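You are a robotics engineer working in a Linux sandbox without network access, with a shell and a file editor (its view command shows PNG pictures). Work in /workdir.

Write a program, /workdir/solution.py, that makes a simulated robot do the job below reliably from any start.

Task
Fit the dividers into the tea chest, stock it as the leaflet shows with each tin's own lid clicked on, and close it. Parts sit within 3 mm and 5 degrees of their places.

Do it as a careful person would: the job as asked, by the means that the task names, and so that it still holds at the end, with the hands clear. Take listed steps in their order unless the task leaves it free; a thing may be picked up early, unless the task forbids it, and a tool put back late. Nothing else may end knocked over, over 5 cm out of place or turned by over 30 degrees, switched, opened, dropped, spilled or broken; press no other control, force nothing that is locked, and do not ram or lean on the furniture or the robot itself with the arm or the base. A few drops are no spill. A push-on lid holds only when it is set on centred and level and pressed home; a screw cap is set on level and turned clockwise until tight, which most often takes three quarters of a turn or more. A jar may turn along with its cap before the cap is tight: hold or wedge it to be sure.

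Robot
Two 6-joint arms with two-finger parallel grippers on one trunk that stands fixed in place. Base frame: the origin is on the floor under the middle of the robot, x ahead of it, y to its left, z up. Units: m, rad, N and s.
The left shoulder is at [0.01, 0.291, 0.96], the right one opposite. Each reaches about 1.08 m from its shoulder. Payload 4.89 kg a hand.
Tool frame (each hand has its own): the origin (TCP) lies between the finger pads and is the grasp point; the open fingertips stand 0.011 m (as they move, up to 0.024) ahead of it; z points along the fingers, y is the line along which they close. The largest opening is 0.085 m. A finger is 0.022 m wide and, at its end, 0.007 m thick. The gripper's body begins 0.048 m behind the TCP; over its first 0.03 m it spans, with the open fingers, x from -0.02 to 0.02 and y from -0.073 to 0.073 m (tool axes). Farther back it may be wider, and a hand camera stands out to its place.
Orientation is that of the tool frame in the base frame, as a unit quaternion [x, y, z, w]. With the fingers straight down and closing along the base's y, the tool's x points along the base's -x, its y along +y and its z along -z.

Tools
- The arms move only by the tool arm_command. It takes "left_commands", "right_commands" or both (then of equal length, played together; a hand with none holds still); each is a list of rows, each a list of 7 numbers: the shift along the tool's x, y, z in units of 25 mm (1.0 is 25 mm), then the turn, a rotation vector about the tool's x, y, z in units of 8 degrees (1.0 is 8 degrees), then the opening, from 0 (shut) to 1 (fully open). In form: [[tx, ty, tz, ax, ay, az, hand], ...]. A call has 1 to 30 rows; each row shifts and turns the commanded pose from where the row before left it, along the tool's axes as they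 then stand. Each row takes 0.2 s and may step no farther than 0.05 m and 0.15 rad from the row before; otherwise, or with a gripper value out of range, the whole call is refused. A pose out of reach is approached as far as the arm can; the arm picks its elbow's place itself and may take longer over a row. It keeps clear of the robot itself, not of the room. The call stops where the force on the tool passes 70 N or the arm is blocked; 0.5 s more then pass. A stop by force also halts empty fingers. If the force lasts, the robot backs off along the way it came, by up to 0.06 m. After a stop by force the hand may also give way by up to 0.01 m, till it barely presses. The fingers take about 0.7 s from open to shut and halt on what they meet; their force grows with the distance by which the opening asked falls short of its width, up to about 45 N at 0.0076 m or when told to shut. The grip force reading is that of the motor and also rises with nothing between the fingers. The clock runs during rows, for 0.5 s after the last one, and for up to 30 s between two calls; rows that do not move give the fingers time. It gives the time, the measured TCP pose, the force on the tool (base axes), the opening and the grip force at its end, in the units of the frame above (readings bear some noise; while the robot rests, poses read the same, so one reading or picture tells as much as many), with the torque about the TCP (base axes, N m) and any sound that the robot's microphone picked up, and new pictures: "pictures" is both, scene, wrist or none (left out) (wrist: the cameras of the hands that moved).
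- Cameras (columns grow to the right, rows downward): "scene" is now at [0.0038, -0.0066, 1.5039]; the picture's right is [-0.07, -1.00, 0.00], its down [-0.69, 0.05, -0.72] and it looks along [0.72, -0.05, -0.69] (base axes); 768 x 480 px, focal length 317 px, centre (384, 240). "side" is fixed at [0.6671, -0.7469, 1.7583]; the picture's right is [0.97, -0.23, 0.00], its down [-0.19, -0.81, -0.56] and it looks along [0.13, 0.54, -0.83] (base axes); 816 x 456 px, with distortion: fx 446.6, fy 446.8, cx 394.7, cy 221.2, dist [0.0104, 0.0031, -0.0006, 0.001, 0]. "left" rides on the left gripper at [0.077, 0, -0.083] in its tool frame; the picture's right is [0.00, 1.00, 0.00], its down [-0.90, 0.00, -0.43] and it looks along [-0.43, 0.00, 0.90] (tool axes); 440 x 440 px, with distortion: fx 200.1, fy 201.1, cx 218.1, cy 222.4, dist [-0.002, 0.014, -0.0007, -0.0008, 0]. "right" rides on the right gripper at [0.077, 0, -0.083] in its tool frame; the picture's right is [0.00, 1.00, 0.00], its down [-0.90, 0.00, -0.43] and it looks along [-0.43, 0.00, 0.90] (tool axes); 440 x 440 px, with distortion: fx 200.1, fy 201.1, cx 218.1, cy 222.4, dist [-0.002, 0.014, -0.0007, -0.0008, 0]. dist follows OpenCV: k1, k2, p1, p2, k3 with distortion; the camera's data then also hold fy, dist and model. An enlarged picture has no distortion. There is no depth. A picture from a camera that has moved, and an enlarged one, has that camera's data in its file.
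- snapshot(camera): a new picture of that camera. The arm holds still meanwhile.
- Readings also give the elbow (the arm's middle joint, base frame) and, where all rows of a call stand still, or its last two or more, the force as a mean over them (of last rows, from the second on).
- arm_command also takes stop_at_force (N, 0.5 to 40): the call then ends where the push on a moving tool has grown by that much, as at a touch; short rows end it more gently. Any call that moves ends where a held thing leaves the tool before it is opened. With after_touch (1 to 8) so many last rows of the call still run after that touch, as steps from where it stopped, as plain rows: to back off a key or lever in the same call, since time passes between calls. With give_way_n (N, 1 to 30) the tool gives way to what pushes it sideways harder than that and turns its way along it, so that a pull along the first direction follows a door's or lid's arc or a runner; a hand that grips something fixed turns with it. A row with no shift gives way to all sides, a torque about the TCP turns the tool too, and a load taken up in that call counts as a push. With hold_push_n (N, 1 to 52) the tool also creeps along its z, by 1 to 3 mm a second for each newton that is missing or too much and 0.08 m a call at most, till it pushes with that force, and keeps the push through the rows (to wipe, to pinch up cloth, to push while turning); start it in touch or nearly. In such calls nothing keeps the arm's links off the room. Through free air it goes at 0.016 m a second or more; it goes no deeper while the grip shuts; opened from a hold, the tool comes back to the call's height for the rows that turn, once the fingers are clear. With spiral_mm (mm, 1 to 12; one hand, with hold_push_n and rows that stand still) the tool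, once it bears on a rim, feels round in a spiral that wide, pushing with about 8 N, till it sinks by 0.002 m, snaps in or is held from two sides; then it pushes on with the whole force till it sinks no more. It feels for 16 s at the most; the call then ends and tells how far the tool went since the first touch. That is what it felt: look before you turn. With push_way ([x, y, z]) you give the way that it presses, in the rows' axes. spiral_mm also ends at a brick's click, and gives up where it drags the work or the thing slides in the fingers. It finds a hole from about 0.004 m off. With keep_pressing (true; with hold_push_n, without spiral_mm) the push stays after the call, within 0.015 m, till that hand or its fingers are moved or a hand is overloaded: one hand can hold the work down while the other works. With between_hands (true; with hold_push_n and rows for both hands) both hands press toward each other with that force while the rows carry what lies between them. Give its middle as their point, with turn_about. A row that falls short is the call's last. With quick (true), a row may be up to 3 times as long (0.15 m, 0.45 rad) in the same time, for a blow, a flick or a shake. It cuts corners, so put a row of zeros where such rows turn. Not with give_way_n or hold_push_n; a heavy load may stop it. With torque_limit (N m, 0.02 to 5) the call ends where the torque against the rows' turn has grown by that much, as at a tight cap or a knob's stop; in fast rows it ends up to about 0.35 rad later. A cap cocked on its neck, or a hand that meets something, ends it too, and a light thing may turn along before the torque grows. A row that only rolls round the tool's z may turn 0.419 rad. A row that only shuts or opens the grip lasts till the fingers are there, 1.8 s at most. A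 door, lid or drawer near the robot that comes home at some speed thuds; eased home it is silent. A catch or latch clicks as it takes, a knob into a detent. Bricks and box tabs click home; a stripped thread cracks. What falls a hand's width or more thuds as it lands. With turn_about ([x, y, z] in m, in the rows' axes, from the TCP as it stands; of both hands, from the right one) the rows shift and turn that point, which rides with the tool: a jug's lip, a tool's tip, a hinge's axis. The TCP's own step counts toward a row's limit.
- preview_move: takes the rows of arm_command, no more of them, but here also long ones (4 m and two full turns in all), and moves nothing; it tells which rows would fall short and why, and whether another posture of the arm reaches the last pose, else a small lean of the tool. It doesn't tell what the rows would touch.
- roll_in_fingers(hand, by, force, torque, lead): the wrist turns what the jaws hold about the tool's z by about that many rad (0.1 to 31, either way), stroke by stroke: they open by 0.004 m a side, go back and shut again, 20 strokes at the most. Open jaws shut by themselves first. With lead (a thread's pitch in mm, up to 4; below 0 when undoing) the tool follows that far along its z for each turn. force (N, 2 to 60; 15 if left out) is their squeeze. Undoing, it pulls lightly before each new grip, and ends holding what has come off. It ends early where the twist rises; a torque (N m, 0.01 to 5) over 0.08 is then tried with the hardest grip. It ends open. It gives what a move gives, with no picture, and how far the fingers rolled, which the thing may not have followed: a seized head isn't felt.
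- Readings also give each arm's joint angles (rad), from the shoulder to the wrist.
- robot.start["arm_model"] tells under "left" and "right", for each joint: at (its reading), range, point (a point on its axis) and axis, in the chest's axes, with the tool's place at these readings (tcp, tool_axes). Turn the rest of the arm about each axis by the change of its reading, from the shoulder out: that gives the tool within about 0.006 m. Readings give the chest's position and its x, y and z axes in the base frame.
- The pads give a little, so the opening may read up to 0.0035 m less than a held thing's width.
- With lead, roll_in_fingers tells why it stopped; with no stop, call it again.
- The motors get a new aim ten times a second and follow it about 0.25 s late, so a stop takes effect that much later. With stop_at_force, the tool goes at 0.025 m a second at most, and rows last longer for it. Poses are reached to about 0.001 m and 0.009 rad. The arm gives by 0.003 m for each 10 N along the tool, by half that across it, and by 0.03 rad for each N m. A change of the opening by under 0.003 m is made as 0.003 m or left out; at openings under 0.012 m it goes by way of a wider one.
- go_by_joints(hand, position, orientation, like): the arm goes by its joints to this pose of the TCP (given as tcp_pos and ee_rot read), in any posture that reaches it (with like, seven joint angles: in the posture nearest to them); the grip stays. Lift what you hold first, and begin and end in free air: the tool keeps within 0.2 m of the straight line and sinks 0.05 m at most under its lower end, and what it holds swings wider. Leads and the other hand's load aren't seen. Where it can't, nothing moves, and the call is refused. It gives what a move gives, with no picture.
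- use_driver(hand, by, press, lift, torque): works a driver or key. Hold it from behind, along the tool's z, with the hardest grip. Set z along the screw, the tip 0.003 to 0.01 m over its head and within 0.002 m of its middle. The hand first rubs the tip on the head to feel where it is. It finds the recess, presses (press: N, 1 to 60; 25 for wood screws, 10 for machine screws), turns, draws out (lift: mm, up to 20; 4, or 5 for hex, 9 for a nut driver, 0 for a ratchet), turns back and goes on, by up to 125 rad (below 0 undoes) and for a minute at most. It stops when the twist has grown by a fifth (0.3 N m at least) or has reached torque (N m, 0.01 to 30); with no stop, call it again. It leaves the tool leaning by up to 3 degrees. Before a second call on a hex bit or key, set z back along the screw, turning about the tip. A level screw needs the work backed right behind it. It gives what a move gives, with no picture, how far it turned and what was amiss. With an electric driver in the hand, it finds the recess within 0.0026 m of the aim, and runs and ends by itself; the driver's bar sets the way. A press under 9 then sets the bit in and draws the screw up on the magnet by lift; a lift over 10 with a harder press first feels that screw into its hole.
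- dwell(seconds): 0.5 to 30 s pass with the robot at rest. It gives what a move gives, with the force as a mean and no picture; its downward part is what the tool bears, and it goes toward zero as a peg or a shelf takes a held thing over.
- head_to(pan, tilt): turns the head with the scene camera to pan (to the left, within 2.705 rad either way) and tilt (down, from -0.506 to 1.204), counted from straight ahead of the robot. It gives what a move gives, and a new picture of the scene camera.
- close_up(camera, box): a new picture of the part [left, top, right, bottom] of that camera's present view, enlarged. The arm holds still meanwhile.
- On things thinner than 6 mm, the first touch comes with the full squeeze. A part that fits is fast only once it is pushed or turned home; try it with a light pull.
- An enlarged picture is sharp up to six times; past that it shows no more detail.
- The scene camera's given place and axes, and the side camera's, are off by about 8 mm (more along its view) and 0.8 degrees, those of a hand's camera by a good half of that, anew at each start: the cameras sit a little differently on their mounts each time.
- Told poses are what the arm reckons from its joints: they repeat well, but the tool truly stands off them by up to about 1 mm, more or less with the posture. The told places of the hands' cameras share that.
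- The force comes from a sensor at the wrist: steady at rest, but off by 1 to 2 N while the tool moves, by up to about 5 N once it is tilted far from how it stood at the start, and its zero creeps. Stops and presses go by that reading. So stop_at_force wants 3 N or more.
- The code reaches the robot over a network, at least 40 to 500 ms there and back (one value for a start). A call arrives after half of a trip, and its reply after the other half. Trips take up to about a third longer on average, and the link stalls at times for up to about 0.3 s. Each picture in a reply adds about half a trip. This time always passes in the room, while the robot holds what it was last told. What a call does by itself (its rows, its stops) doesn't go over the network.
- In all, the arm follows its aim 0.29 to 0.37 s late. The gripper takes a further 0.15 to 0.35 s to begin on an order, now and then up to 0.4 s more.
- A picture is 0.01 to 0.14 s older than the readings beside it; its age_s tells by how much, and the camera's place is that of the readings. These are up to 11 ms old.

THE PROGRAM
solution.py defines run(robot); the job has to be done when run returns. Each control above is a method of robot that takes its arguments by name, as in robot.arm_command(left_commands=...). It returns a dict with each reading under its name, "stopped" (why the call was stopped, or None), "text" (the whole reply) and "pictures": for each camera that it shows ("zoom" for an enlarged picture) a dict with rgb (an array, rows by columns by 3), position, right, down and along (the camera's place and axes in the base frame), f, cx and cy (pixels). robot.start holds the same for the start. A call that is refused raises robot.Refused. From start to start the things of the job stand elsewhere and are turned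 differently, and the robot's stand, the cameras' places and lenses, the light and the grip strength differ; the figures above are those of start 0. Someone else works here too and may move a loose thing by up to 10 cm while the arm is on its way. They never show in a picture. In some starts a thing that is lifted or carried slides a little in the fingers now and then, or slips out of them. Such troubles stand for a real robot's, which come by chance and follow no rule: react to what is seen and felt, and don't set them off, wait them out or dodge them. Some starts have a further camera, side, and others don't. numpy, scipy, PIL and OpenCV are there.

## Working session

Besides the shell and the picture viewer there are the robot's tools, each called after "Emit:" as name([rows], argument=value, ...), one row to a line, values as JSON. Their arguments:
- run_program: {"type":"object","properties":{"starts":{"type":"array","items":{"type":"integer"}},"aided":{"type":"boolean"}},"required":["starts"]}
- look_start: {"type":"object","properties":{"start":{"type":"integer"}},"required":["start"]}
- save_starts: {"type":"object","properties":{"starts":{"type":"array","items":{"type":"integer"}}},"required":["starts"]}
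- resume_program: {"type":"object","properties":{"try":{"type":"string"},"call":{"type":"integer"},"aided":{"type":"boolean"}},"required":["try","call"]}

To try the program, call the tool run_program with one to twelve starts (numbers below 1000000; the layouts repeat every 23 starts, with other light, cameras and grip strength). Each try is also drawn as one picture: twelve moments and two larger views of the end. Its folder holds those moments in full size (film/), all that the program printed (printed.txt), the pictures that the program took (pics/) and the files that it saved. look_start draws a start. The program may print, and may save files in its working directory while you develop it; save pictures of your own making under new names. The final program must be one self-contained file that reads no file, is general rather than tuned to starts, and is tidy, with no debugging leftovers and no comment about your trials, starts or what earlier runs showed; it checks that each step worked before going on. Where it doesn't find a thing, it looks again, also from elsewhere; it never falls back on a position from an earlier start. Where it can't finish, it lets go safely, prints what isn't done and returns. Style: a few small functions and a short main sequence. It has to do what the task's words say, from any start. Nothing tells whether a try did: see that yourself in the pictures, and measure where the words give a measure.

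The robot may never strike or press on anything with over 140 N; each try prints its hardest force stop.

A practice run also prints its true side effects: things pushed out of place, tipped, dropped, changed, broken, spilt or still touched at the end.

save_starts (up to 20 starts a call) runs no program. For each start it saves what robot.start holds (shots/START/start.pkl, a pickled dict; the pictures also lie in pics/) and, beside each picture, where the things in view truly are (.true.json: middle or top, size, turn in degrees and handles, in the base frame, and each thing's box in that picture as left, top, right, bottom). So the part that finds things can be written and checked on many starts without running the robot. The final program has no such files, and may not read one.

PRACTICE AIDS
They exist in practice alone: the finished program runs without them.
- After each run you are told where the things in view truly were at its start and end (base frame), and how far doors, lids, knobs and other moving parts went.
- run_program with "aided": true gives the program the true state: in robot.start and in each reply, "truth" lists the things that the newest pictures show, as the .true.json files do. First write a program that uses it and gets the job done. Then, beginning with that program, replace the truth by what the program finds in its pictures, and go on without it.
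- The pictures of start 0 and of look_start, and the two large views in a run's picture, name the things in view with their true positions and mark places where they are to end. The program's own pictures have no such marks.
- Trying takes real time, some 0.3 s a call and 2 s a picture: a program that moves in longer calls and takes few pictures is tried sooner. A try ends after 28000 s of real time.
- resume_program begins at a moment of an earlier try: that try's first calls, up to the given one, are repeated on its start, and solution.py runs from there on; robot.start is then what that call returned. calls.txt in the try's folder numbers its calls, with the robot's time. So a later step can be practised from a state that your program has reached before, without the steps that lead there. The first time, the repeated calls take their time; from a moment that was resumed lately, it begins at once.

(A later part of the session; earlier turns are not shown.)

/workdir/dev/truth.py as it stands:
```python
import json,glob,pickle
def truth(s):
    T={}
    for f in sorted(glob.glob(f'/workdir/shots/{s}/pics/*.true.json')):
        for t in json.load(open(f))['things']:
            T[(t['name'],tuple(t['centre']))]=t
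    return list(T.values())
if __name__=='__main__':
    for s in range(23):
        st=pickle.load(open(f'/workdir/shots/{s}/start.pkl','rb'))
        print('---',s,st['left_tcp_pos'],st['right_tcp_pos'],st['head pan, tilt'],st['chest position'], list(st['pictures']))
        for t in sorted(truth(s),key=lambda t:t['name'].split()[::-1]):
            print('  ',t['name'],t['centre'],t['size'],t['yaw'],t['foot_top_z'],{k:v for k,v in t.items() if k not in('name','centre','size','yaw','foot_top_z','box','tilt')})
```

```bash
cd /workdir && cat src/p5*.py
```

```text
# ---------------------------------------------------------------- the bench

WORK_AREA = grid((560, 1150), (-640, 700), (0, 80))
LID_MARKS = [(-21, 3), (-5, -1), (11, -5), (27, -9)]                    # on the leaflet, step 5
CARTON_MARKS = [(107, -8), (123.5, -12), (140, -16), (156, -20)]        # step 6


class Bench:
    """The arms, the cameras and what is known of the things on the table."""

    def __init__(self, robot):
        self.robot, self.head, self.arms = robot, Eye(robot, 'scene'), [Arm(robot, 'left'), Arm(robot, 'right')]
        self.chest, self.leaflet = Thing('tea chest', CHEST, 'wood'), Thing('leaflet', LEAFLET, 'white')
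        self.cover, self.rack = Thing('tea chest lid', COVER, 'wood'), Thing('rack', Shape([RACK_BASE]), 'wood')
        self.dividers = [Thing('long divider', LONG, 'tan', host=self.rack)]
        self.dividers += [Thing(f'short divider {n}', SHORT, 'tan', host=self.rack) for n in (1, 2, 3)]
        self.cartons = {c: Thing(f'{c} tea bag carton', CARTON, c) for c in CARTON_COLOURS}
        self.tins = {c: Thing(f'{c} tea tin', TIN, c) for c in TIN_COLOURS}
        self.lids = {c: Thing(f'{c} tin lid', LID, c) for c in TIN_COLOURS}
        self.things = [self.chest, self.leaflet, self.cover, self.rack, *self.dividers,
                       *self.cartons.values(), *self.tins.values(), *self.lids.values()]
        self.table, self.room = None, Thing('room', None)

    def known(self, *but):
        return [t for t in self.things + [self.room] if t.pose is not None and t not in but]

    def put(self, thing, T):
        """Notes the thing's new pose; what sits in it goes along."""
        for rider in self.known():
            if rider.host is thing:
                rider.pose = T @ inv(thing.pose) @ rider.pose
        thing.pose = T

    def on_table(self, points, margin=0):
        return ((points[..., :2] > self.table[0] + margin) & (points[..., :2] < self.table[1] - margin)).all(-1)

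    def look(self, eye, points):
        view = eye.look(points, [arm.hand for arm in self.arms if eye.arm in (None, arm)])
        if eye.table is None:
            bare = grid(np.arange(640, 1000, 8), np.arange(-400, 500, 8), [0])
            bare = bare[view.inside(view.project(bare)) & ~view.hidden(bare, self.known(), 12)]
            eye.table = np.median(pick(view.rgb, view.project(bare)), 0)
        return view

    def look_at(self, eye, thing, margin=12):
        return self.look(eye, (thing.corners[:, None] + grid((-margin, margin), (-margin, margin), [0])).reshape(-1, 3))

    def park(self, but=None):
        for arm in self.arms:
            if arm is not but and gap(arm.pose, arm.home)[0] > 20:
                arm.travel(arm.home, self.known())

    def find_table(self):
        self.head.picture = self.robot.head_to(pan=0.04, tilt=0.62)['pictures']['scene']
        view = self.look(self.head, WORK_AREA)
        _, labels, stats, centres = cv2.connectedComponentsWithStats(cv2.erode(np.uint8(view.share('table') > 0.6), np.ones((5, 5))))
        areas = stats[:, cv2.CC_STAT_AREA] * (np.arange(len(stats)) > 0) * (view.onto(centres, 0)[:, 0] > 650)
        top = view.onto(np.argwhere(areas[labels] > 0.06 * areas.max())[:, ::-1], 0)
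        (near, right, _), far = top.min(0), top[:, 0].max()
        self.room.shape, self.room.pose = room_shape(near, right, far), np.eye(4)
        self.table = np.array([(near - 25, right - 25), (far - 90, WORK_AREA[:, 1].max())])

    def find(self, thing, views, near=None):
        """The best sighting of the thing on the table, at its known pose or elsewhere; None where there is none."""
        others, ways = [t for t in self.known(thing) if t.host is not thing], freedom(thing.shape)
        blocked = Ground([t for t in others if t.host is None], 4)

        def allowed(points):
            close = True if near is None else length((points - near)[..., :2]) < 160
            return self.on_table(points) & close & (blocked.at(points) == 0)

        found = [] if thing.pose is None else [sighting(thing, thing.pose, views, self.known(thing), ways)]
        for _ in range(2):
            if not any(s.fill > 0.6 and s.edges > 0.5 for s in found):
                if (T := search(thing, views, others, allowed, thing.shape.rests[0])) is not None:
                    found += [sighting(thing, T, views, others, ways, reach) for reach in (4, 4 + thing.shape.radius / 6)]
        found = [s for s in found if s.fill > 0.1 and s.edges > 0.3 and self.on_table(s.pose[:3, 3])]
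        return max(found, key=lambda s: s.worth, default=None)

    def find_freely(self, thing, views):
        """The best sighting of the thing, however it lies; None where there is no sure one."""
        others, found = self.known(thing), []
        for rest in thing.shape.rests:
            if (T := search_freely(thing, views, others, self.on_table, rest)) is not None:
                found += [sighting(thing, T, views, others, freedom(thing.shape, (1, 1, 1), (1, 1, 1)), reach) for reach in (3, 7)]
        return max((s for s in found if s.sure), key=lambda s: s.worth, default=None)

    def find_rack(self, views):
        """Finds the rack by the dividers that stand in it."""
        members = [(d, slot) for d, slot in zip(self.dividers, RACK_SLOTS) if d.host is self.rack]
        whole = Thing('rack', rack_shape([(d.shape.parts[0], slot) for d, slot in members]), 'tan' if members else 'wood', self.rack.pose)
        for thing in [self.rack] + [d for d, _ in members]:
            thing.pose = None
        seen = self.find(whole, views)
        self.rack.pose = seen.pose if seen else whole.pose
        for divider, slot in members if self.rack.pose is not None else []:
            divider.pose = self.rack.pose @ pose(slot)

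    def survey(self, but=None):
        """Looks over the table with the head's camera and notes what has moved."""
        self.park()
        views = [self.look(self.head, WORK_AREA)]
        for thing in self.things:
            if thing is self.rack:
                self.find_rack(views)
            elif thing.host is None and thing is not but and (seen := self.find(thing, views)):
                if thing.pose is None or length(seen.pose[:3, 3] - thing.at) > 7:
                    self.put(thing, nearest_twin(thing, seen.pose))

    def check(self, eye, thing):
        """Looks at a thing that should be about where it was, and notes its exact pose; gives the view."""
        if thing.host is self.rack:
            view = self.look(eye, np.concatenate([t.corners for t in self.known() if t.host is self.rack]) + 15 * Z)
            self.find_rack([view])
        else:
            view = self.look_at(eye, thing, 20)
        seen = sighting(thing, thing.pose, [view], self.known(thing), freedom(thing.shape), 6)
        if not seen.sure and thing.host is None:
            view = self.look_at(eye, thing, 130)
            seen = self.find(thing, [view, self.look_at(self.head, thing, 130)], near=thing.at)
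        elif not seen.sure:
            seen = None
        if seen is None:
            raise Trouble(f'the {thing.name} is not where it was')
        self.put(thing, nearest_twin(thing, seen.pose))
        return view

    def views_around(self, place, leans, reach):
        """Pictures of the place by the nearer hand, leaning sideways by each of these shares."""
        arm = min(self.arms, key=lambda arm: length(place - arm.base))
        self.park(but=arm)
        outward, views = unit((place - arm.base) * (1, 1, 0)), []
        for lean in leans:
            sight = unit(lean * np.cross(Z, outward) + 0.15 * outward - Z)
            arm.travel(arm.viewpoint(place, 150 + reach, self.known(), lambda T: 8 * length(
                unit(place - (T @ arm.eye.mount)[:, :3, 3]) - sight) + gap(arm.pose, T)[1] / 100), self.known())
            views.append(self.look(arm.eye, place + grid((-reach, reach), (-reach, reach), [0])))
        return views

    def hints(self, thing):
        """Places where the thing's colour shows: in the head's view, then in the hands' all over the table."""
        self.park()
        for place in [None, *grid((720, 950), (-380, -120, 140, 400), [0])]:
            views = [self.look(self.head, WORK_AREA)] if place is None else self.views_around(place, [0], 200)
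            T = search(thing, views, self.known(thing), self.on_table, thing.shape.rests[0])
            if T is not None and colour_fit(thing, views, self.known(thing))(T)[0] > 0:
                yield T[:3, 3]

    def seek(self, thing, place=None):
        """Finds a thing from close by, at the place or wherever else it lies."""
        thing.pose, thing.host, reach = None, None, 80 + thing.shape.radius
        for place in chain([] if place is None else [place], self.hints(thing)):
            for _ in range(2):
                views = self.views_around(np.r_[place[:2], 30], (-0.45, 0, 0.45), reach)
                if not (seen := self.find_freely(thing, views)):
                    break
                moved, place = length((seen.pose[:3, 3] - place)[:2]), seen.pose[:3, 3]
                if moved < 70:
                    break
            if seen:
                thing.pose = seen.pose
                if thing.shape.marks:
                    votes = mark_votes(thing, views, self.known(thing))
                    thing.pose = thing.pose @ thing.shape.flips[0] if votes[1] > votes[0] else thing.pose
                thing.host = self.chest if BOX.holds(carried(inv(self.chest.pose), place[None]) * (1, 1, 0), 0)[0] else None
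                return
        raise Trouble(f'the {thing.name} is nowhere to be seen')

    def sight_chest(self, view):
        """The chest's pose as this view alone has it, with all its six freedoms."""
        others = self.known(self.chest)
        T = search(self.chest, [view], others, lambda p: length((p - self.chest.at)[..., :2]) < 130, CHEST.rests[0])
        starts = [self.chest.pose] + ([] if T is None else 2 * [nearest_twin(self.chest, T)])
        T, _ = max((refine(self.chest, T, [view], [], freedom(CHEST, (1, 1, 1), (0.1, 0.1, 0.4)), 20) for T in starts),
                   key=lambda fit: fit[1])
        T, _ = refine(self.chest, T, [view], [], freedom(CHEST, (1, 1, 1), (1, 1, 1)), 3)
        return refine(self.chest, T, [view], [], 3 * freedom(CHEST, (1, 1, 1), (1, 1, 1)), 0)

    def view_chest(self, arm, liking):
        arm.travel(arm.viewpoint(self.chest.at, 270, self.known(), liking), self.known())
        return self.look_at(arm.eye, self.chest, 25)

    def calibrate(self):
        """Finds how the cameras really sit by looking at the chest from several sides; gives those views."""
        for _ in range(3):
            views = [self.look_at(self.head, self.chest, 40)]
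            for arm in self.arms:
                views += [self.view_chest(arm, lambda T: 4 * abs(arm.posture(T)[1] - roll)) for roll in (-2.2, -0.7, 0.7, 2.2)]
                self.park()
            fits = [(view, *self.sight_chest(view)) for view in views]
            fits = [(view, T) for view, T, edges in fits if edges > 0.5]
            enough = all(sum(view.eye is eye for view, _ in fits) >= n for eye, n in
                         [(self.head, 1)] + [(arm.eye, 3) for arm in self.arms])
            if enough:
                self.chest.pose, worst = solve_mounts(self.chest.pose, fits)
                if worst < 3:
                    return views
            self.survey()
        raise Trouble('the views of the chest do not agree')

    def find_front(self, views):
        """Turns the chest's frame so that its label is on the -y side."""
        for side in (1, -1, 1, -1, None):
            front, back = mark_votes(self.chest, views, self.known(self.chest))
            if abs(front - back) > 0.3:
                self.chest.pose = self.chest.pose @ spin(Z, 180 * (back > front))
                return
            if side:
                arm = self.arms[0]
                views.append(self.view_chest(arm, lambda T: 8 * abs(
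                    unit((T @ arm.eye.mount)[:, :3, 3] - self.chest.at) @ self.chest.pose[:3, 1] - 0.7 * side)))
        raise Trouble("the chest's label does not show")

    def read_leaflet(self):
        """The colours of the tins and of the cartons, from left to right as the leaflet has them."""
        spots = grid(np.arange(-4, 5, 2), np.arange(-2, 5, 2))
        sheet = np.array([[(x + dx, y + dy, 0) for dx, dy in spots] for x, y in LID_MARKS + CARTON_MARKS])
        view = self.look_at(self.head, self.leaflet)
        self.leaflet.pose = sighting(self.leaflet, self.leaflet.pose, [view], self.known(self.leaflet), freedom(LEAFLET), 10).pose
        pixels = view.project(carried(self.leaflet.pose @ SLANT, sheet))
        rows = []
        for colours, marks in ((TIN_COLOURS, pixels[:4]), (CARTON_COLOURS, pixels[4:])):
            shares = np.array([pick(view.share(c), marks).mean(1) for c in colours]).T
            places, order = linear_sum_assignment(-shares)
            if np.sort(shares[places, order])[1] < 0.25:
                raise Trouble('the leaflet cannot be read')
            rows.append([colours[i] for i in order])
        return rows


def nearest_twin(thing, T):
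    """Of the poses that look like T, the one nearest to the thing's known pose."""
    if thing.pose is None:
        return T
    twins = T @ thing.shape.twins
    return twins[length(turn_between(thing.pose, twins)).argmin()]
```

```bash
cd /workdir && cat src/p6*.py src/p7*.py; cat dev/hook.py; cat build.sh
```

```text
# ---------------------------------------------------------------- planning

@lru_cache
def grasps(shape, jaws):
    """The tool poses, in the thing's frame, that hold it by these faces; and a cost that is low for a sure hold."""
    tip = fingertip(jaws.width) * Z
    tips = grid(jaws.places, [0], spread(jaws.zs[0] - 3, jaws.zs[1] + 3, np.clip(np.ptp(jaws.zs) / 14, 0.7, 2.5)))
    tools = (pose(tips)[:, None] @ spin(Y, range(0, 360, 10)) @ pose(-tip)).reshape(-1, 4, 4)
    on_pad = carried(inv(tools), grid(spread(*jaws.xs, 3), [0], spread(*jaws.zs, 1))) - tip
    touching = (abs(on_pad[..., 0]) < 8.5) & (on_pad[..., 2] < 0)
    low, high = (np.where(touching[..., None], on_pad, none) for none in (99, -99))
    low, high = low.min(1), high.max(1)
    hold = np.minimum(length((high - low)[:, ::2]), -low[:, 2])
    good = (hold > min(6, 0.5 * np.ptp(jaws.zs))) & (low[:, 2] > -27)
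    tools = (jaws.turns.reshape(-1, 1, 4, 4) @ tools[good]).reshape(-1, 4, 4)
    costs = np.resize(25 / np.minimum(hold[good], 20) + abs(low + high)[good, 0] / 28, len(tools))
    hand = hand_points(jaws.width + 4)
    hand = hand[length(hand) < 80]
    clear = [not any(part.holds(carried(T, hand), 1.5).any() for part in shape.parts) for T in tools]
    return tools[clear], costs[clear]


def release_width(jaws):
    return max(jaws.width + 2.5, 14)


def reach_cost(arm, T):
    """The cost of bringing the tool to these poses and of rising from there."""
    tilt, above = slope(-T[..., :3, 2]), raised(T, np.maximum(140 - T[..., 2, 3], 30))
    return np.where(tilt < 62, (tilt / 25) ** 2, np.inf) + arm.posture(T)[0] + arm.posture(above)[0]


def lacks(arm, T, cost, ground, widths):
    """How far the poses that are within reach have to rise to be clear, at each of the openings."""
    lack, able = np.full(cost.shape, np.inf), np.isfinite(cost)
    if able.any():
        points = np.concatenate([hand_edges(width) for width in widths])
        lack[able] = np.concatenate([arm.lack(ground, some, points) for some in np.array_split(T[able], 1 + able.sum() // 500)])
    return lack + 1.2


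@dataclass
class Plan:
    """How an arm takes a thing, and the poses that it may bring it to."""
    cost: float
    arm: Arm = None
    jaws: Jaws = None
    tool: np.ndarray = None
    opening: float = 0
    goals: np.ndarray = None
    final: bool = False


class Planner:
    """Plans the handling of one thing among the others as they lie."""

    def __init__(self, bench, thing):
        self.bench, self.thing, self.shape = bench, thing, thing.shape
        self.tight, self.wide = (Ground(bench.known(thing), margin) for margin in (0.7, 4))

    def takings(self, arm, jaws):
        """For each grasp: the cost, the tool's pose and the opening of the best way to take the thing by it."""
        tools, own = grasps(self.shape, jaws)
        T = self.thing.pose @ self.shape.twins @ tools[:, None]
        cost = own[:, None] + reach_cost(arm, T) + gap(arm.pose, T)[1] / 300
        openings = np.zeros(cost.shape)
        for play, ground, extra in ((16, self.wide, 0), (10, self.tight, 1.5), (4, self.tight, 2)):
            open_still = np.where(openings == 0, cost, np.inf)
            cost[openings == 0] += extra
            openings[lacks(arm, T, open_still, ground, (jaws.width, jaws.width + play)) <= 0] = jaws.width + play
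        cost[openings == 0] = np.inf
        best = np.arange(len(T)), cost.argmin(1)
        return cost[best], T[best], openings[best]

    def placings(self, arm, jaws, tools, goals, final):
        """For each grasp: the cost of the best way to bring the thing to a goal, that goal, and the drop to it."""
        T = goals @ tools[:, None]
        cost = reach_cost(arm, T) + gap(arm.pose, T)[1] / 600
        drop = np.maximum(lacks(arm, T, cost, self.tight if final else self.wide, [release_width(jaws) - 1.5]), 0)
        cost += np.where(drop <= (self.shape.drop if final else 1), 8 * (drop / self.shape.drop) ** 2 + drop / 20, np.inf)
        best = np.arange(len(T)), cost.argmin(1)
        return cost[best], goals[best[1]], drop[best]

    def lowest(self, plan):
        """For the thing as it is held: the tool's pose in which to let it go, and how far it then drops.

        Where its seat cannot be reached so, the plan is changed to a stop on the table.
        """
        arm, grasp = plan.arm, inv(plan.arm.grip)
        for goals in [self.seats() if plan.final else plan.goals] + [self.stops({arm}, rest)[1] for rest in self.shape.rests]:
            cost, goal, drop = self.placings(arm, plan.jaws, grasp[None], goals, plan.final)
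            if np.isfinite(cost[0]):
                plan.goals = goals
                return raised(goal[0] @ grasp, drop[0]), drop[0]
            plan.final = False
        raise Trouble(f'no way to set the {self.thing.name} down')

    def seats(self):
        return self.bench.chest.pose @ self.thing.seat @ self.shape.twins

    def stops(self, arms, rest):
        """Poses on a free spot of the table that all these arms reach."""
        spots = grid(np.arange(600, 1000, 10), np.arange(-450, 500, 10), [0])
        room = cv2.distanceTransform(np.uint8(self.wide.heights == 0), cv2.DIST_L2, 3) * self.wide.cell
        room = room[tuple(self.wide.cells(spots))] - self.shape.radius
        cost = np.maximum(40 - room, 0) / 12 + length(spots - self.thing.at) / 300
        cost += sum(np.maximum(length((spots - arm.base)[:, :2]) - 800, 0) / 30 for arm in arms)
        cost[(room < 8) | ~self.bench.on_table(spots, self.shape.radius + 60)] = np.inf
        yaws = range(0, 360, 15) if rest[2, 2] < 0.9 else np.arange(0, 360 / len(self.shape.twins), 15)
        twins = self.shape.twins if rest[2, 2] > 0.9 else self.shape.twins[::max(1, len(self.shape.twins) // 4)]
        return cost.min(), (pose(spots[cost.argmin()]) @ spin(Z, yaws)[:, None] @ rest @ twins).reshape(-1, 4, 4)

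    def finisher(self):
        """The arm that reaches the thing's seat best."""
        return min(self.bench.arms, key=lambda arm: length((self.seats()[0, :3, 3] - arm.base)[:2]))

    def best(self):
        """The cheapest plan: straight to the seat, or else to a stop from where it is easier to get there."""
        takings = [(arm, jaws, *self.takings(arm, jaws)) for arm in self.bench.arms for jaws in self.shape.jaws]
        best, jaws = Plan(np.inf), self.shape.jaws[0]
        tools, own = grasps(self.shape, jaws)
        last = (own + (slope(-tools[:, :3, 2]) / 25) ** 2 + self.placings(self.finisher(), jaws, tools, self.seats(), True)[0]).min()
        for rest, extra in [(None, 0)] + list(zip(self.shape.rests[:2], (last + 2, last + 20))):
            for arm, jaws, costs, tools, openings in takings:
                able = costs + extra < best.cost
                if able.any():
                    onward, goals = (0, self.seats()) if rest is None else self.stops({arm, self.finisher()}, rest)
                    total = costs[able] + extra + onward
                    total += self.placings(arm, jaws, grasps(self.shape, jaws)[0][able], goals, rest is None)[0]
                    if total.min() < best.cost:
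                        i = np.flatnonzero(able)[total.argmin()]
                        best = Plan(total.min(), arm, jaws, tools[i], openings[i], goals, rest is None)
        if best.arm is None:
            raise Trouble(f'no way to take the {self.thing.name}')
        return best


# ---------------------------------------------------------------- handling

def is_near(A, B):
    distance, angle = gap(A, B)
    return distance < 12 and angle < 10


def take(bench, thing):
    """Goes over the thing, looks at it from there and grips it; gives the plan for it."""
    looked = None
    for _ in range(6):
        plan = Planner(bench, thing).best()
        arm = plan.arm
        bench.park(but=arm)
        if abs(arm.width - plan.opening) > 1:
            arm.set_width(plan.opening)
        above = arm.above(plan.tool, bench.known())
        if looked is arm and is_near(arm.pose, above):
            break
        arm.travel(above, bench.known())
        bench.check(arm.eye, thing)
        looked = arm
    else:
        raise Trouble(f'the {thing.name} does not stay put')
    arm.go(above)
    if arm.feel(plan.tool, 7) > 2.5:
        raise Trouble(f'the fingers met something on their way to the {thing.name}')
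    arm.set_width(plan.jaws.width - plan.jaws.squeeze)
    if not -3.8 < arm.opening - plan.jaws.width < 2:
        raise Trouble(f'the fingers did not close on the {thing.name}')
    grip = inv(arm.pose) @ thing.pose
    arm.load, arm.grip, thing.host = thing, square_in_jaws(grip, inv(thing.pose) @ plan.tool), None
    return plan


def square_in_jaws(grip, grasp):
    """The thing's pose in the tool frame once the jaws have centred it."""
    squared = inv(grasp)
    squared[[0, 2], 3] = grip[[0, 2], 3]
    return squared


def check_grip(bench, arm, view):
    """Notes how the held thing sits in the fingers, in which it may have slid."""
    thing = arm.load
    views = [view if thing.shape.radius > 100 else bench.look_at(arm.eye, thing), bench.look_at(bench.head, thing, 25)]
    ways = freedom(thing.shape, (1, 0, 1), (0, 1, 0), arm.pose)
    seen = sighting(thing, thing.pose, views, bench.known(thing), ways, 7)
    if seen.sure and shift(thing.shape, thing.pose, seen.pose) > 1.5:
        thing.pose, arm.grip = seen.pose, inv(arm.pose) @ seen.pose


def hover(bench, thing, plan):
    """Carries the held thing over its goal and looks at both from there; gives the tool's pose below and the drop."""
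    arm, looked = plan.arm, False
    for _ in range(6):
        tool, drop = Planner(bench, thing).lowest(plan)
        above = arm.above(tool, bench.known())
        if looked and is_near(arm.pose, above):
            arm.go(above)
            return tool, drop
        arm.travel(above, bench.known())
        if plan.final:
            check_grip(bench, arm, bench.check(arm.eye, bench.chest))
        looked = True
    raise Trouble('the chest does not stay put')


def set_down(bench, thing, plan):
    """Lowers the held thing onto its goal and lets go; gives how far short of it the thing touched."""
    arm = plan.arm
    for attempt in range(4):
        tool, drop = hover(bench, thing, plan)
        beyond = 0 if drop > 0.5 else 2.5
        short = arm.feel(raised(tool, -beyond), 12 if thing.colour == 'tan' else 6) - beyond
        if short + drop < max(thing.shape.drop, 9):
            break
        arm.go(arm.above(arm.pose, bench.known()))
        if attempt == 2:
            plan.final, plan.goals = False, Planner(bench, thing).stops({arm}, thing.shape.rests[0])[1]
    else:
        raise Trouble(f'the {thing.name} met something on its way down')
    arm.load, thing.pose = None, raised(thing.pose, -short - drop)
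    arm.set_width(release_width(plan.jaws))
    arm.go(arm.above(arm.pose, bench.known()))
    return short


def press(bench, arm, point, force):
    """Presses down on the point with shut fingers; gives the height at which they came to rest."""
    T, cost = arm.aims(point)
    tips = shell((-11, 11), (-7, 7), (fingertip(0),) * 2, 2)
    tips = carried(T, tips) - point
    weights = np.exp(tips[..., 2:].min(1, keepdims=True) - tips[..., 2:])
    lowest = (tips * weights).sum(1) / weights.sum(1)
    lowest[:, 2] = tips[..., 2].min(1)
    T = pose(-lowest) @ T
    cost += reach_cost(arm, T) + gap(arm.pose, T)[1] / 200
    cost[lacks(arm, raised(T, 2), cost, Ground(bench.known(), 1.5), [0]) > 0] = np.inf
    if not np.isfinite(cost.min()):
        raise Trouble('no way to press')
    tool = T[cost.argmin()]
    arm.set_width(0)
    above = arm.above(tool, bench.known())
    arm.travel(above, bench.known())
    arm.feel(raised(tool, -3), 4)
    for push in (force / 2, force):
        arm.send(arm.still(8), hold_push_n=push, push_way=(-tool[2, :3]).tolist())
    height = point[2] + (arm.pose - tool)[2, 3]
    arm.go(above)
    return height


def offset(bench, arm, thing):
    """Looks at a thing that should be in its seat; gives how far it is from there, in mm and degrees."""
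    view = bench.check(arm.eye, bench.chest)
    seat = bench.chest.pose @ thing.seat
    thing.pose = nearest_twin(thing, seat)
    seen = sighting(thing, thing.pose, [view if thing.shape.radius > 50 else bench.look_at(arm.eye, thing)], bench.known(thing), freedom(thing.shape), 4)
    if not seen.sure:
        raise Trouble(f'the {thing.name} is not in its place')
    thing.pose, thing.host = seen.pose, bench.chest
    return gap(thing.pose, nearest_twin(thing, seat))


def recover(bench, thing):
    """Frees the hands and finds the thing again."""
    for arm in bench.arms:
        if arm.load:
            arm.feel(raised(arm.pose, -arm.load.corners[:, 2].min()), 5)
            arm.load = None
        if arm.pose[2, 3] < 200:
            arm.set_width(max(arm.opening + 4, 14))
            arm.go(raised(arm.pose, 60))
    place, thing.pose, thing.host = thing.at, None, None
    bench.survey(but=thing)
    bench.seek(thing, place)


def fit(bench, thing):
    """Brings a thing to its seat, as often as it takes."""
    for _ in range(8):
        try:
            if thing.pose is None:
                bench.seek(thing)
            plan = take(bench, thing)
            set_down(bench, thing, plan)
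            if plan.final:
                offset(bench, plan.arm, thing)
                if thing.shape is LID:
                    press(bench, plan.arm, thing.at + 5.5 * Z, 32)
                return
        except Trouble as trouble:
            recover(bench, thing)
    raise Trouble(f'the {thing.name} could not be fitted')


# ---------------------------------------------------------------- the job

def lay_out(bench):
    """Gives each thing its seat as the leaflet shows it; gives the things in the order of their fitting."""
    tins, cartons = bench.read_leaflet()
    seats = [(bench.dividers[0], pose(-7 * Z))]
    seats += [(divider, pose((x, 0, -7), 90 * DEG * Z)) for divider, x in zip(bench.dividers[1:], (-58, 0, 58))]
    seats += [(bench.tins[tins[i]], pose((0.992 * CELLS[i], 28.3, -1))) for i in (0, 3, 1, 2)]
    seats += [(bench.lids[tins[i]], pose((0.992 * CELLS[i], 28.3, 25.5))) for i in (0, 3, 1, 2)]
    seats += [(bench.cartons[cartons[i]], pose((CELLS[i], -29, 1))) for i in (1, 2, 0, 3)]
    seats += [(bench.cover, pose(50 * Z))]
    for thing, seat in seats:
        thing.seat = seat
    return [thing for thing, _ in seats]


def prepare(robot):
    bench = Bench(robot)
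    bench.park()
    bench.find_table()
    bench.survey()
    bench.find_front(bench.calibrate())
    bench.survey()
    return bench


def run(robot):
    bench = prepare(robot)
    for thing in lay_out(bench):
        fit(bench, thing)
    bench.park()


# ================================================================ dev hook
import time as _time, pickle as _pickle, traceback as _tb, os as _os
np.set_printoptions(precision=1, suppress=True, linewidth=200)
_log = open('log.txt', 'w'); _S = dict(calls=0, pics=0, t=0, truth={}, bench=None, depth=0)
def log(*a): print('%4d %6.1f' % (_S['calls'], _S['t']), '  ' * _S['depth'], *a, file=_log, flush=True)
def _p(T):
    if T is None: return 'None'
    return '[%.1f %.1f %.1f yaw %.1f tilt %.1f]' % (*T[:3, 3], np.arctan2(T[1, 0], T[0, 0]) / DEG, slope(T[:3, 2]))
def _true(thing):
    c = [t for t in _S['truth'].get('all', []) if thing.name.rstrip(' 123') == t['name']]
    if not c or thing.pose is None: return ''
    t = min(c, key=lambda t: length(1000 * np.array(t['centre']) - TABLE_TOP - thing.at))
    return 'TRUE %s yaw %s tilt %s' % (1000 * np.array(t['centre']) - TABLE_TOP, t.get('yaw'), t.get('tilt'))
class _Robot:
    def __init__(s, r): s._r = r; s.start = r.start; s.Refused = r.Refused
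    def __getattr__(s, name):
        f = getattr(s._r, name)
        def g(**k):
            r = f(**k); _S['calls'] += 1; _S['t'] = r.get('t', _S['t']); _S['pics'] += len(r.get('pictures') or {})
            if r.get('truth'): _S['truth']['all'] = r['truth']
            if r.get('stopped'): log('STOP', r['stopped'][:95], r.get('left_wrist_force'), r.get('right_wrist_force'))
            for line in r['text'].splitlines():
                if line.startswith('heard'): log(line)
            return r
        return g
def _wrap(owner, name, before=None, after=None):
    f = owner[name] if isinstance(owner, dict) else getattr(owner, name)
    def g(*a, **k):
        if before: log(name, before(*a, **k))
        _S['depth'] += bool(before)
        try: r = f(*a, **k)
        except Trouble as e: log(name, 'TROUBLE', e); raise
        finally: _S['depth'] -= bool(before)
        if after: log(name, '->', after(r, *a, **k))
        return r
    owner.__setitem__(name, g) if isinstance(owner, dict) else setattr(owner, name, g)
def _state(bench):
    return dict(things=[{k: (bench.things.index(v) if isinstance(v, Thing) else v) for k, v in vars(t).items() if k != 'shape'} for t in bench.things], table=bench.table, room=bench.room.pose,
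                 eyes=[(e.error, e.table, e.mount) for e in [bench.head] + [a.eye for a in bench.arms]], widths=[a.width for a in bench.arms],
                 order=_S.get('order'), arms=[({k: v for k, v in a.reading.items() if k.startswith(a.side)}, a.load and bench.things.index(a.load), a.grip) for a in bench.arms])
def _save(bench, thing):
    _pickle.dump({**_state(bench), 'thing': bench.things.index(thing)}, open('state_%04d.pkl' % _S['calls'], 'wb'))
    return thing.name + ' cpu %.0f pics %d' % (_time.process_time(), _S['pics'])
_views = open('views.pkl', 'wb'); _look = Bench.look
def _looked(b, eye, points):
    v = _look(b, eye, points); v.n = _S['n'] = _S.get('n', -1) + 1
    _pickle.dump({**_state(b), 'eye': eye.name, 'truth': _S['truth'].get('all'), 'call': _S['calls']}, _views); _views.flush()
    return v
Bench.look = _looked
_G = globals()
def _order(r, b): _S['order'] = [b.things.index(t) for t in r]; return ' '.join(t.name.split()[0] for t in r)
_wrap(_G, 'lay_out', None, _order)
_wrap(_G, 'fit', _save)
_wrap(_G, 'recover', lambda b, t: _save(b, t))
_wrap(_G, 'solve_mounts', None, lambda r, T, s: '%s worst %.1f n %d' % (_p(r[0]), r[1], len(s)))
_wrap(_G, 'mark_votes', None, lambda r, *a: r.round(2).tolist())
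_wrap(_G, 'take', lambda b, t: t.name + _p(t.pose), lambda r, b, t: 'opening %.1f force %.1f grip %s' % (r.arm.opening, r.arm.reading[r.arm.side + '_grip_force'], _p(r.arm.grip)))
_wrap(_G, 'set_down', lambda b, t, p: t.name, lambda r, b, t, p: _p(t.pose))
_wrap(_G, 'press', None, lambda r, b, a, p, f: 'height %.1f for %.1f snaps %d' % (r, p[2], a.snaps))
_wrap(_G, 'offset', None, lambda r, b, a, t: '%.1f mm %.1f deg; in chest %s %s' % (*r, _p(inv(b.chest.pose) @ t.pose), _true(t)))
_wrap(Planner, 'best', None, lambda r, s: '%s cost %.1f tilt %.0f open %.0f final %s' % (r.arm.side, r.cost, slope(-r.tool[:3, 2]), r.opening, r.final))
_wrap(Planner, 'lowest', None, lambda r, s, p: 'tool %s drop %.1f final %s' % (_p(r[0] @ DOWN), r[1], p.final))
_wrap(Arm, 'feel', None, lambda r, a, g, f: 'short %.1f err %s %.2f' % (r, (a.pose - g)[:3, 3], gap(a.pose, g)[1]))
_wrap(Bench, 'survey', lambda b, **k: '', lambda r, b, **k: [t.name for t in b.things if t.pose is None])
_wrap(Bench, 'seek', lambda b, t, *a: t.name + str(a), lambda r, b, t, *a: _p(t.pose) + _true(t))
_sighting = sighting
def sighting(thing, T, views, *a, **k):
    r = _sighting(thing, T, views, *a, **k)
    if any(v.eye.arm for v in views): log('  see', [v.n for v in views], thing.name, _p(r.pose), 'moved %.1f %.1f' % gap(T, r.pose), 'fill %.2f edges %.2f' % (r.fill, r.edges), _true(Thing(thing.name, None, pose=r.pose)))
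    return r
_check_grip = check_grip
def check_grip(b, arm, *a):
    old = arm.grip; r = _check_grip(b, arm, *a); R = arm.grip[:3, :3] @ old[:3, :3].T
    log('grip change', (arm.grip - old)[:3, 3], 'turn %.1f' % (np.arctan2(R[0, 2], R[0, 0]) / DEG)); return r
_run = run
def run(robot):
    robot = _Robot(robot)
    try:
        if RESUME:
            st = _pickle.load(open(RESUME, 'rb')); _S['calls'] = int(RESUME[-8:-4]); _S['order'] = st['order']
            first = _pickle.load(open('/workdir/shots/0/start.pkl', 'rb'))
            now = robot.dwell(seconds=0.5); _S['calls'] += 0
            pics = {n: robot.snapshot(camera=n)['pictures'][n] for n in ('scene', 'left', 'right')}
            robot.start = {**first, **now, 'pictures': pics}
            bench = Bench(robot); bench.table = st['table']; bench.room = Thing('room', room_shape(*(bench.table[0] + 25), bench.table[1, 0] + 90), pose=st['room'])
            for t, d in zip(bench.things, st['things']):
                vars(t).update(d); t.host = None if d['host'] is None else bench.things[d['host']]
            for e, v in zip([bench.head] + [a.eye for a in bench.arms], st['eyes']): e.error, e.table, e.mount = v
            for a, w in zip(bench.arms, st['widths']): a.width = w
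            resumed(bench, [bench.things[i] for i in st['order']], bench.things[st['thing']])
        else:
            _run(robot)
    except Exception:
        log(_tb.format_exc()); print(_tb.format_exc().splitlines()[-1])
    log('END cpu %.0f pics %d' % (_time.process_time(), _S['pics']))
def resumed(bench, order, thing):
    if RECOVER: recover(bench, thing)
    for t in order[order.index(thing):][:LIMIT]: fit(bench, t)
    bench.park()
#!/bin/bash
# build.sh [final | STATEFILE [recover(0/1) [limit]]]
cd /workdir
cat src/p*.py > solution.py
if [ "$1" != final ]; then
  cat dev/hook.py >> solution.py
  echo "RESUME, RECOVER, LIMIT = '${1:+/workdir/$1}', ${2:-0}, ${3:-99}" >> solution.py
fi
python3 -m py_compile solution.py && wc -l solution.py
```

```bash
cd /workdir; ls runs | tail -5; ls runs/* | tail -30; cat dev/off.py; cat dev/lg; cat dev/ed.py
```

```text
016_start26
016_start29
016_start32
016_start34
016_start46
log.txt
pics
printed.txt
solution.py
state_0026.pkl
state_0040.pkl
state_0055.pkl
state_0070.pkl
state_0085.pkl
state_0101.pkl
state_0118.pkl
state_0140.pkl
state_0159.pkl
state_0201.pkl
state_0218.pkl
state_0235.pkl
state_0252.pkl
state_0268.pkl
views.pkl

runs/016_start46:
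calls.txt
film
film.png
log.txt
pics
printed.txt
solution.py
state_0026.pkl
views.pkl
import sys,glob,json,time; sys.path.insert(0,'/workdir/dev')
from geo import load
from truth import truth
from PIL import Image
exec(''.join(open(f'/workdir/src/{n}.py').read() for n in('p1_geometry','p2_things','p3_vision','p4_arm','p5_bench','p6_plan')))
np.set_printoptions(precision=2,suppress=True,linewidth=170)
class FakeEye:
    def __init__(s,trust=1): s.error=np.eye(4); s.table=None; s.trust=trust; s.blur=.6
def draw(view,things,gain=1.4,scale=2,matches=None):
    im=cv2.resize(np.clip(view.rgb*gain,0,255).astype(np.uint8),None,fx=scale,fy=scale,interpolation=cv2.INTER_CUBIC)
    for t in things:
        if t.pose is None: continue
        eye=(inv(t.pose)@view.pose)[:3,3]
        for p in t.shape.outline:
            pts=p.contours(eye)[0]; pts=pts[~np.any([q.hides(eye,pts,-.3) for q in t.shape.parts],0)]
            for u,v in (view.project(carried(t.pose,pts))+.5)*scale:
                if 0<=u<im.shape[1]-1 and 0<=v<im.shape[0]-1: im[int(v):int(v)+1+(scale>1),int(u):int(u)+1+(scale>1)]=(0,255,255) if t.colour not in('teal','white') else (255,0,255)
    return im
def sheet(ims,n,f='/tmp/a.png'):
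    h=max(i.shape[0] for i in ims); w=max(i.shape[1] for i in ims); W=np.zeros((h*((len(ims)+n-1)//n),w*n,3),np.uint8)
    for k,i in enumerate(ims): W[k//n*h:k//n*h+i.shape[0],k%n*w:k%n*w+i.shape[1]]=i
    Image.fromarray(W).save(f)
def true_things(s):
    out=[]
    for t in truth(s%23):
        n=t['name']; c=n.split()[0]
        sh,col=(COVER,'wood') if n=='tea chest lid' else (CHEST,'wood') if n=='tea chest' else (LONG,'tan') if c=='long' else (SHORT,'tan') if c=='short' else (LID,c) if 'lid' in n else (TIN,c) if 'tin' in n else (CARTON,c)
        T=pose(1000*np.array(t['centre'])-TABLE_TOP)@spin(Z,t['yaw'])
        if sh is LID: T[2,3]=5.5
        out.append(Thing(n,sh,col,T))
    return out
def dataset():
    for d in sorted(glob.glob('/workdir/runs/01[23]_*')):
        s=int(d.split('start')[1]); fs=sorted(glob.glob(d+'/pics/*zoom.png')); eyes=[FakeEye() for i in range(3)]
        views=[View(load(f),eyes[0 if i<5 else 1 if i<9 else 2]) for i,f in enumerate(fs)]
        things=true_things(s); g=grid(np.arange(650,1000,8),np.arange(-400,500,8),[0.])
        for e in eyes:
            px=[]
            for v in views:
                if v.eye is e:
                    uv=v.project(g); ok=v.inside(uv)&~v.hidden(g,things,12); px.append(pick(v.rgb,uv[ok]))
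            e.table=np.median(np.concatenate(px),0)
        yield s,views,eyes,things
def calibrated():
    import pickle; cal=pickle.load(open('/workdir/dev/cal.pkl','rb'))
    for s,views,eyes,things in dataset():
        [t for t in things if t.shape is CHEST][0].pose=cal[s][0]
        for e,x in zip(eyes,cal[s][1]): e.error=x
        yield s,views,eyes,things
def feats(sh):
    r,g,b=np.moveaxis(np.log(sh+0.1),-1,0); return np.stack([r-g,b-g,(r+g+b)/3-0.1],-1)
from PIL import ImageDraw
def rectv(v,T,xr,yr,res,step=10,gain=1.6):
    xs=np.arange(*xr,res); ys=np.arange(yr[1],yr[0],-res); g=grid(ys,xs,[0.])[:,[1,0,2]]
    im=Image.fromarray(np.clip(gain*pick(v.rgb,v.project(carried(T,g))),0,255).astype(np.uint8).reshape(len(ys),len(xs),3)); d=ImageDraw.Draw(im)
    for x in np.arange(np.ceil(xr[0]/step)*step,xr[1],step):
        u=(x-xr[0])/res; d.line([u,0,u,8],fill='cyan'); d.text((u+1,8),'%g'%x,fill='cyan')
        for y in np.arange(np.ceil(yr[0]/step)*step,yr[1],step): d.point((u,(yr[1]-y)/res),fill='cyan')
    for y in np.arange(np.ceil(yr[0]/step)*step,yr[1],step):
        w=(yr[1]-y)/res; d.line([0,w,8,w],fill='cyan'); d.text((9,w-4),'%g'%y,fill='cyan')
    return np.array(im)
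import pickle
class _R: pass
class Run:
    """Offline access to the views of a dev run: Run('016_start24').view(n) / .bench(n)"""
    def __init__(s,name):
        s.dir=glob.glob(f'/workdir/runs/{name}*')[0]; s.files=sorted(glob.glob(s.dir+'/pics/*zoom.png'),key=lambda f:int(f.split('/')[-1].split('_')[0])); s.states=[]
        with open(s.dir+'/views.pkl','rb') as f:
            try:
                while True: s.states.append(pickle.load(f))
            except EOFError: pass
        s.files=s.files[len(s.files)-len(s.states):]
    def bench(s,n):
        st=s.states[n]; r=_R(); r.start=pickle.load(open('/workdir/shots/0/start.pkl','rb')); b=Bench(r); b.table=st['table']; b.room=Thing('room',None if b.table is None else room_shape(*(b.table[0]+25),b.table[1,0]+90),pose=st['room'])
        for t,d in zip(b.things,st['things']):
            vars(t).update(d); t.host=None if d['host'] is None else b.things[d['host']]
        for e,v in zip([b.head]+[a.eye for a in b.arms],st['eyes']): e.error,e.table,e.mount=v
        for a,w,(rd,ld,g) in zip(b.arms,st['widths'],st['arms']):
            a.width,a.reading,a.grip=w,rd,g; a.aim=a.pose; a.load=None if ld is None else b.things[ld]
        return b
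    def view(s,n):
        b=s.bench(n); eye={'scene':b.head,'left':b.arms[0].eye,'right':b.arms[1].eye}[s.states[n]['eye']]
        v=View(load(s.files[n]),eye,[a.hand for a in b.arms if eye.arm in(None,a)]); v.n=n; return v
    def truth(s,n,name): return [(1000*np.array(t['centre'])-TABLE_TOP,t.get('yaw'),t.get('tilt')) for t in s.states[n]['truth'] or [] if t['name']==name.rstrip(' 123')]
def named(b,name): return [t for t in b.things if t.name.startswith(name)][0]
def ps(T): return '[%.1f %.1f %.1f yaw %.1f tilt %.1f]' % (*T[:3, 3], np.arctan2(T[1, 0], T[0, 0]) / DEG, slope(T[:3, 2]))
#!/bin/bash
# lg RUN from to [grep -v pattern]
awk -v a=${2:-0} -v b=${3:-99999} '$1+0>=a && $1+0<=b || $1!~/^[0-9]+$/' /workdir/runs/$1*/log.txt | grep -vE "${4:-NOTHING}" | sed -E 's/^ *([0-9]+) +[0-9.]+ +/\1 /; s/ tilt 0\.0//g; s/ tilt 0$//; s/stopped in row ([0-9]+) \([a-z ]+\): /r\1 /; s/the force on the tool changed by as much as was asked; the comma/touch/; s/ +/ /g; s/final True/F/; s/tea bag //; s/ yaw / y/g; s/ tilt / t/g' | cut -c1-${W:-170}
def edit(name, *pairs):
    import glob
    p=glob.glob(f'/workdir/src/{name}*.py')[0] if name!='hook' else '/workdir/dev/hook.py'; s=open(p).read()
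    for a,b in pairs:
        if isinstance(a,tuple):
            i=s.index(a[0]); j=s.index(a[1],i) if a[1] else len(s); s=s[:i]+b+s[j:]
        else:
            assert a in s,a
            s=s.replace(a,b)
    open(p,'w').write(s)
```

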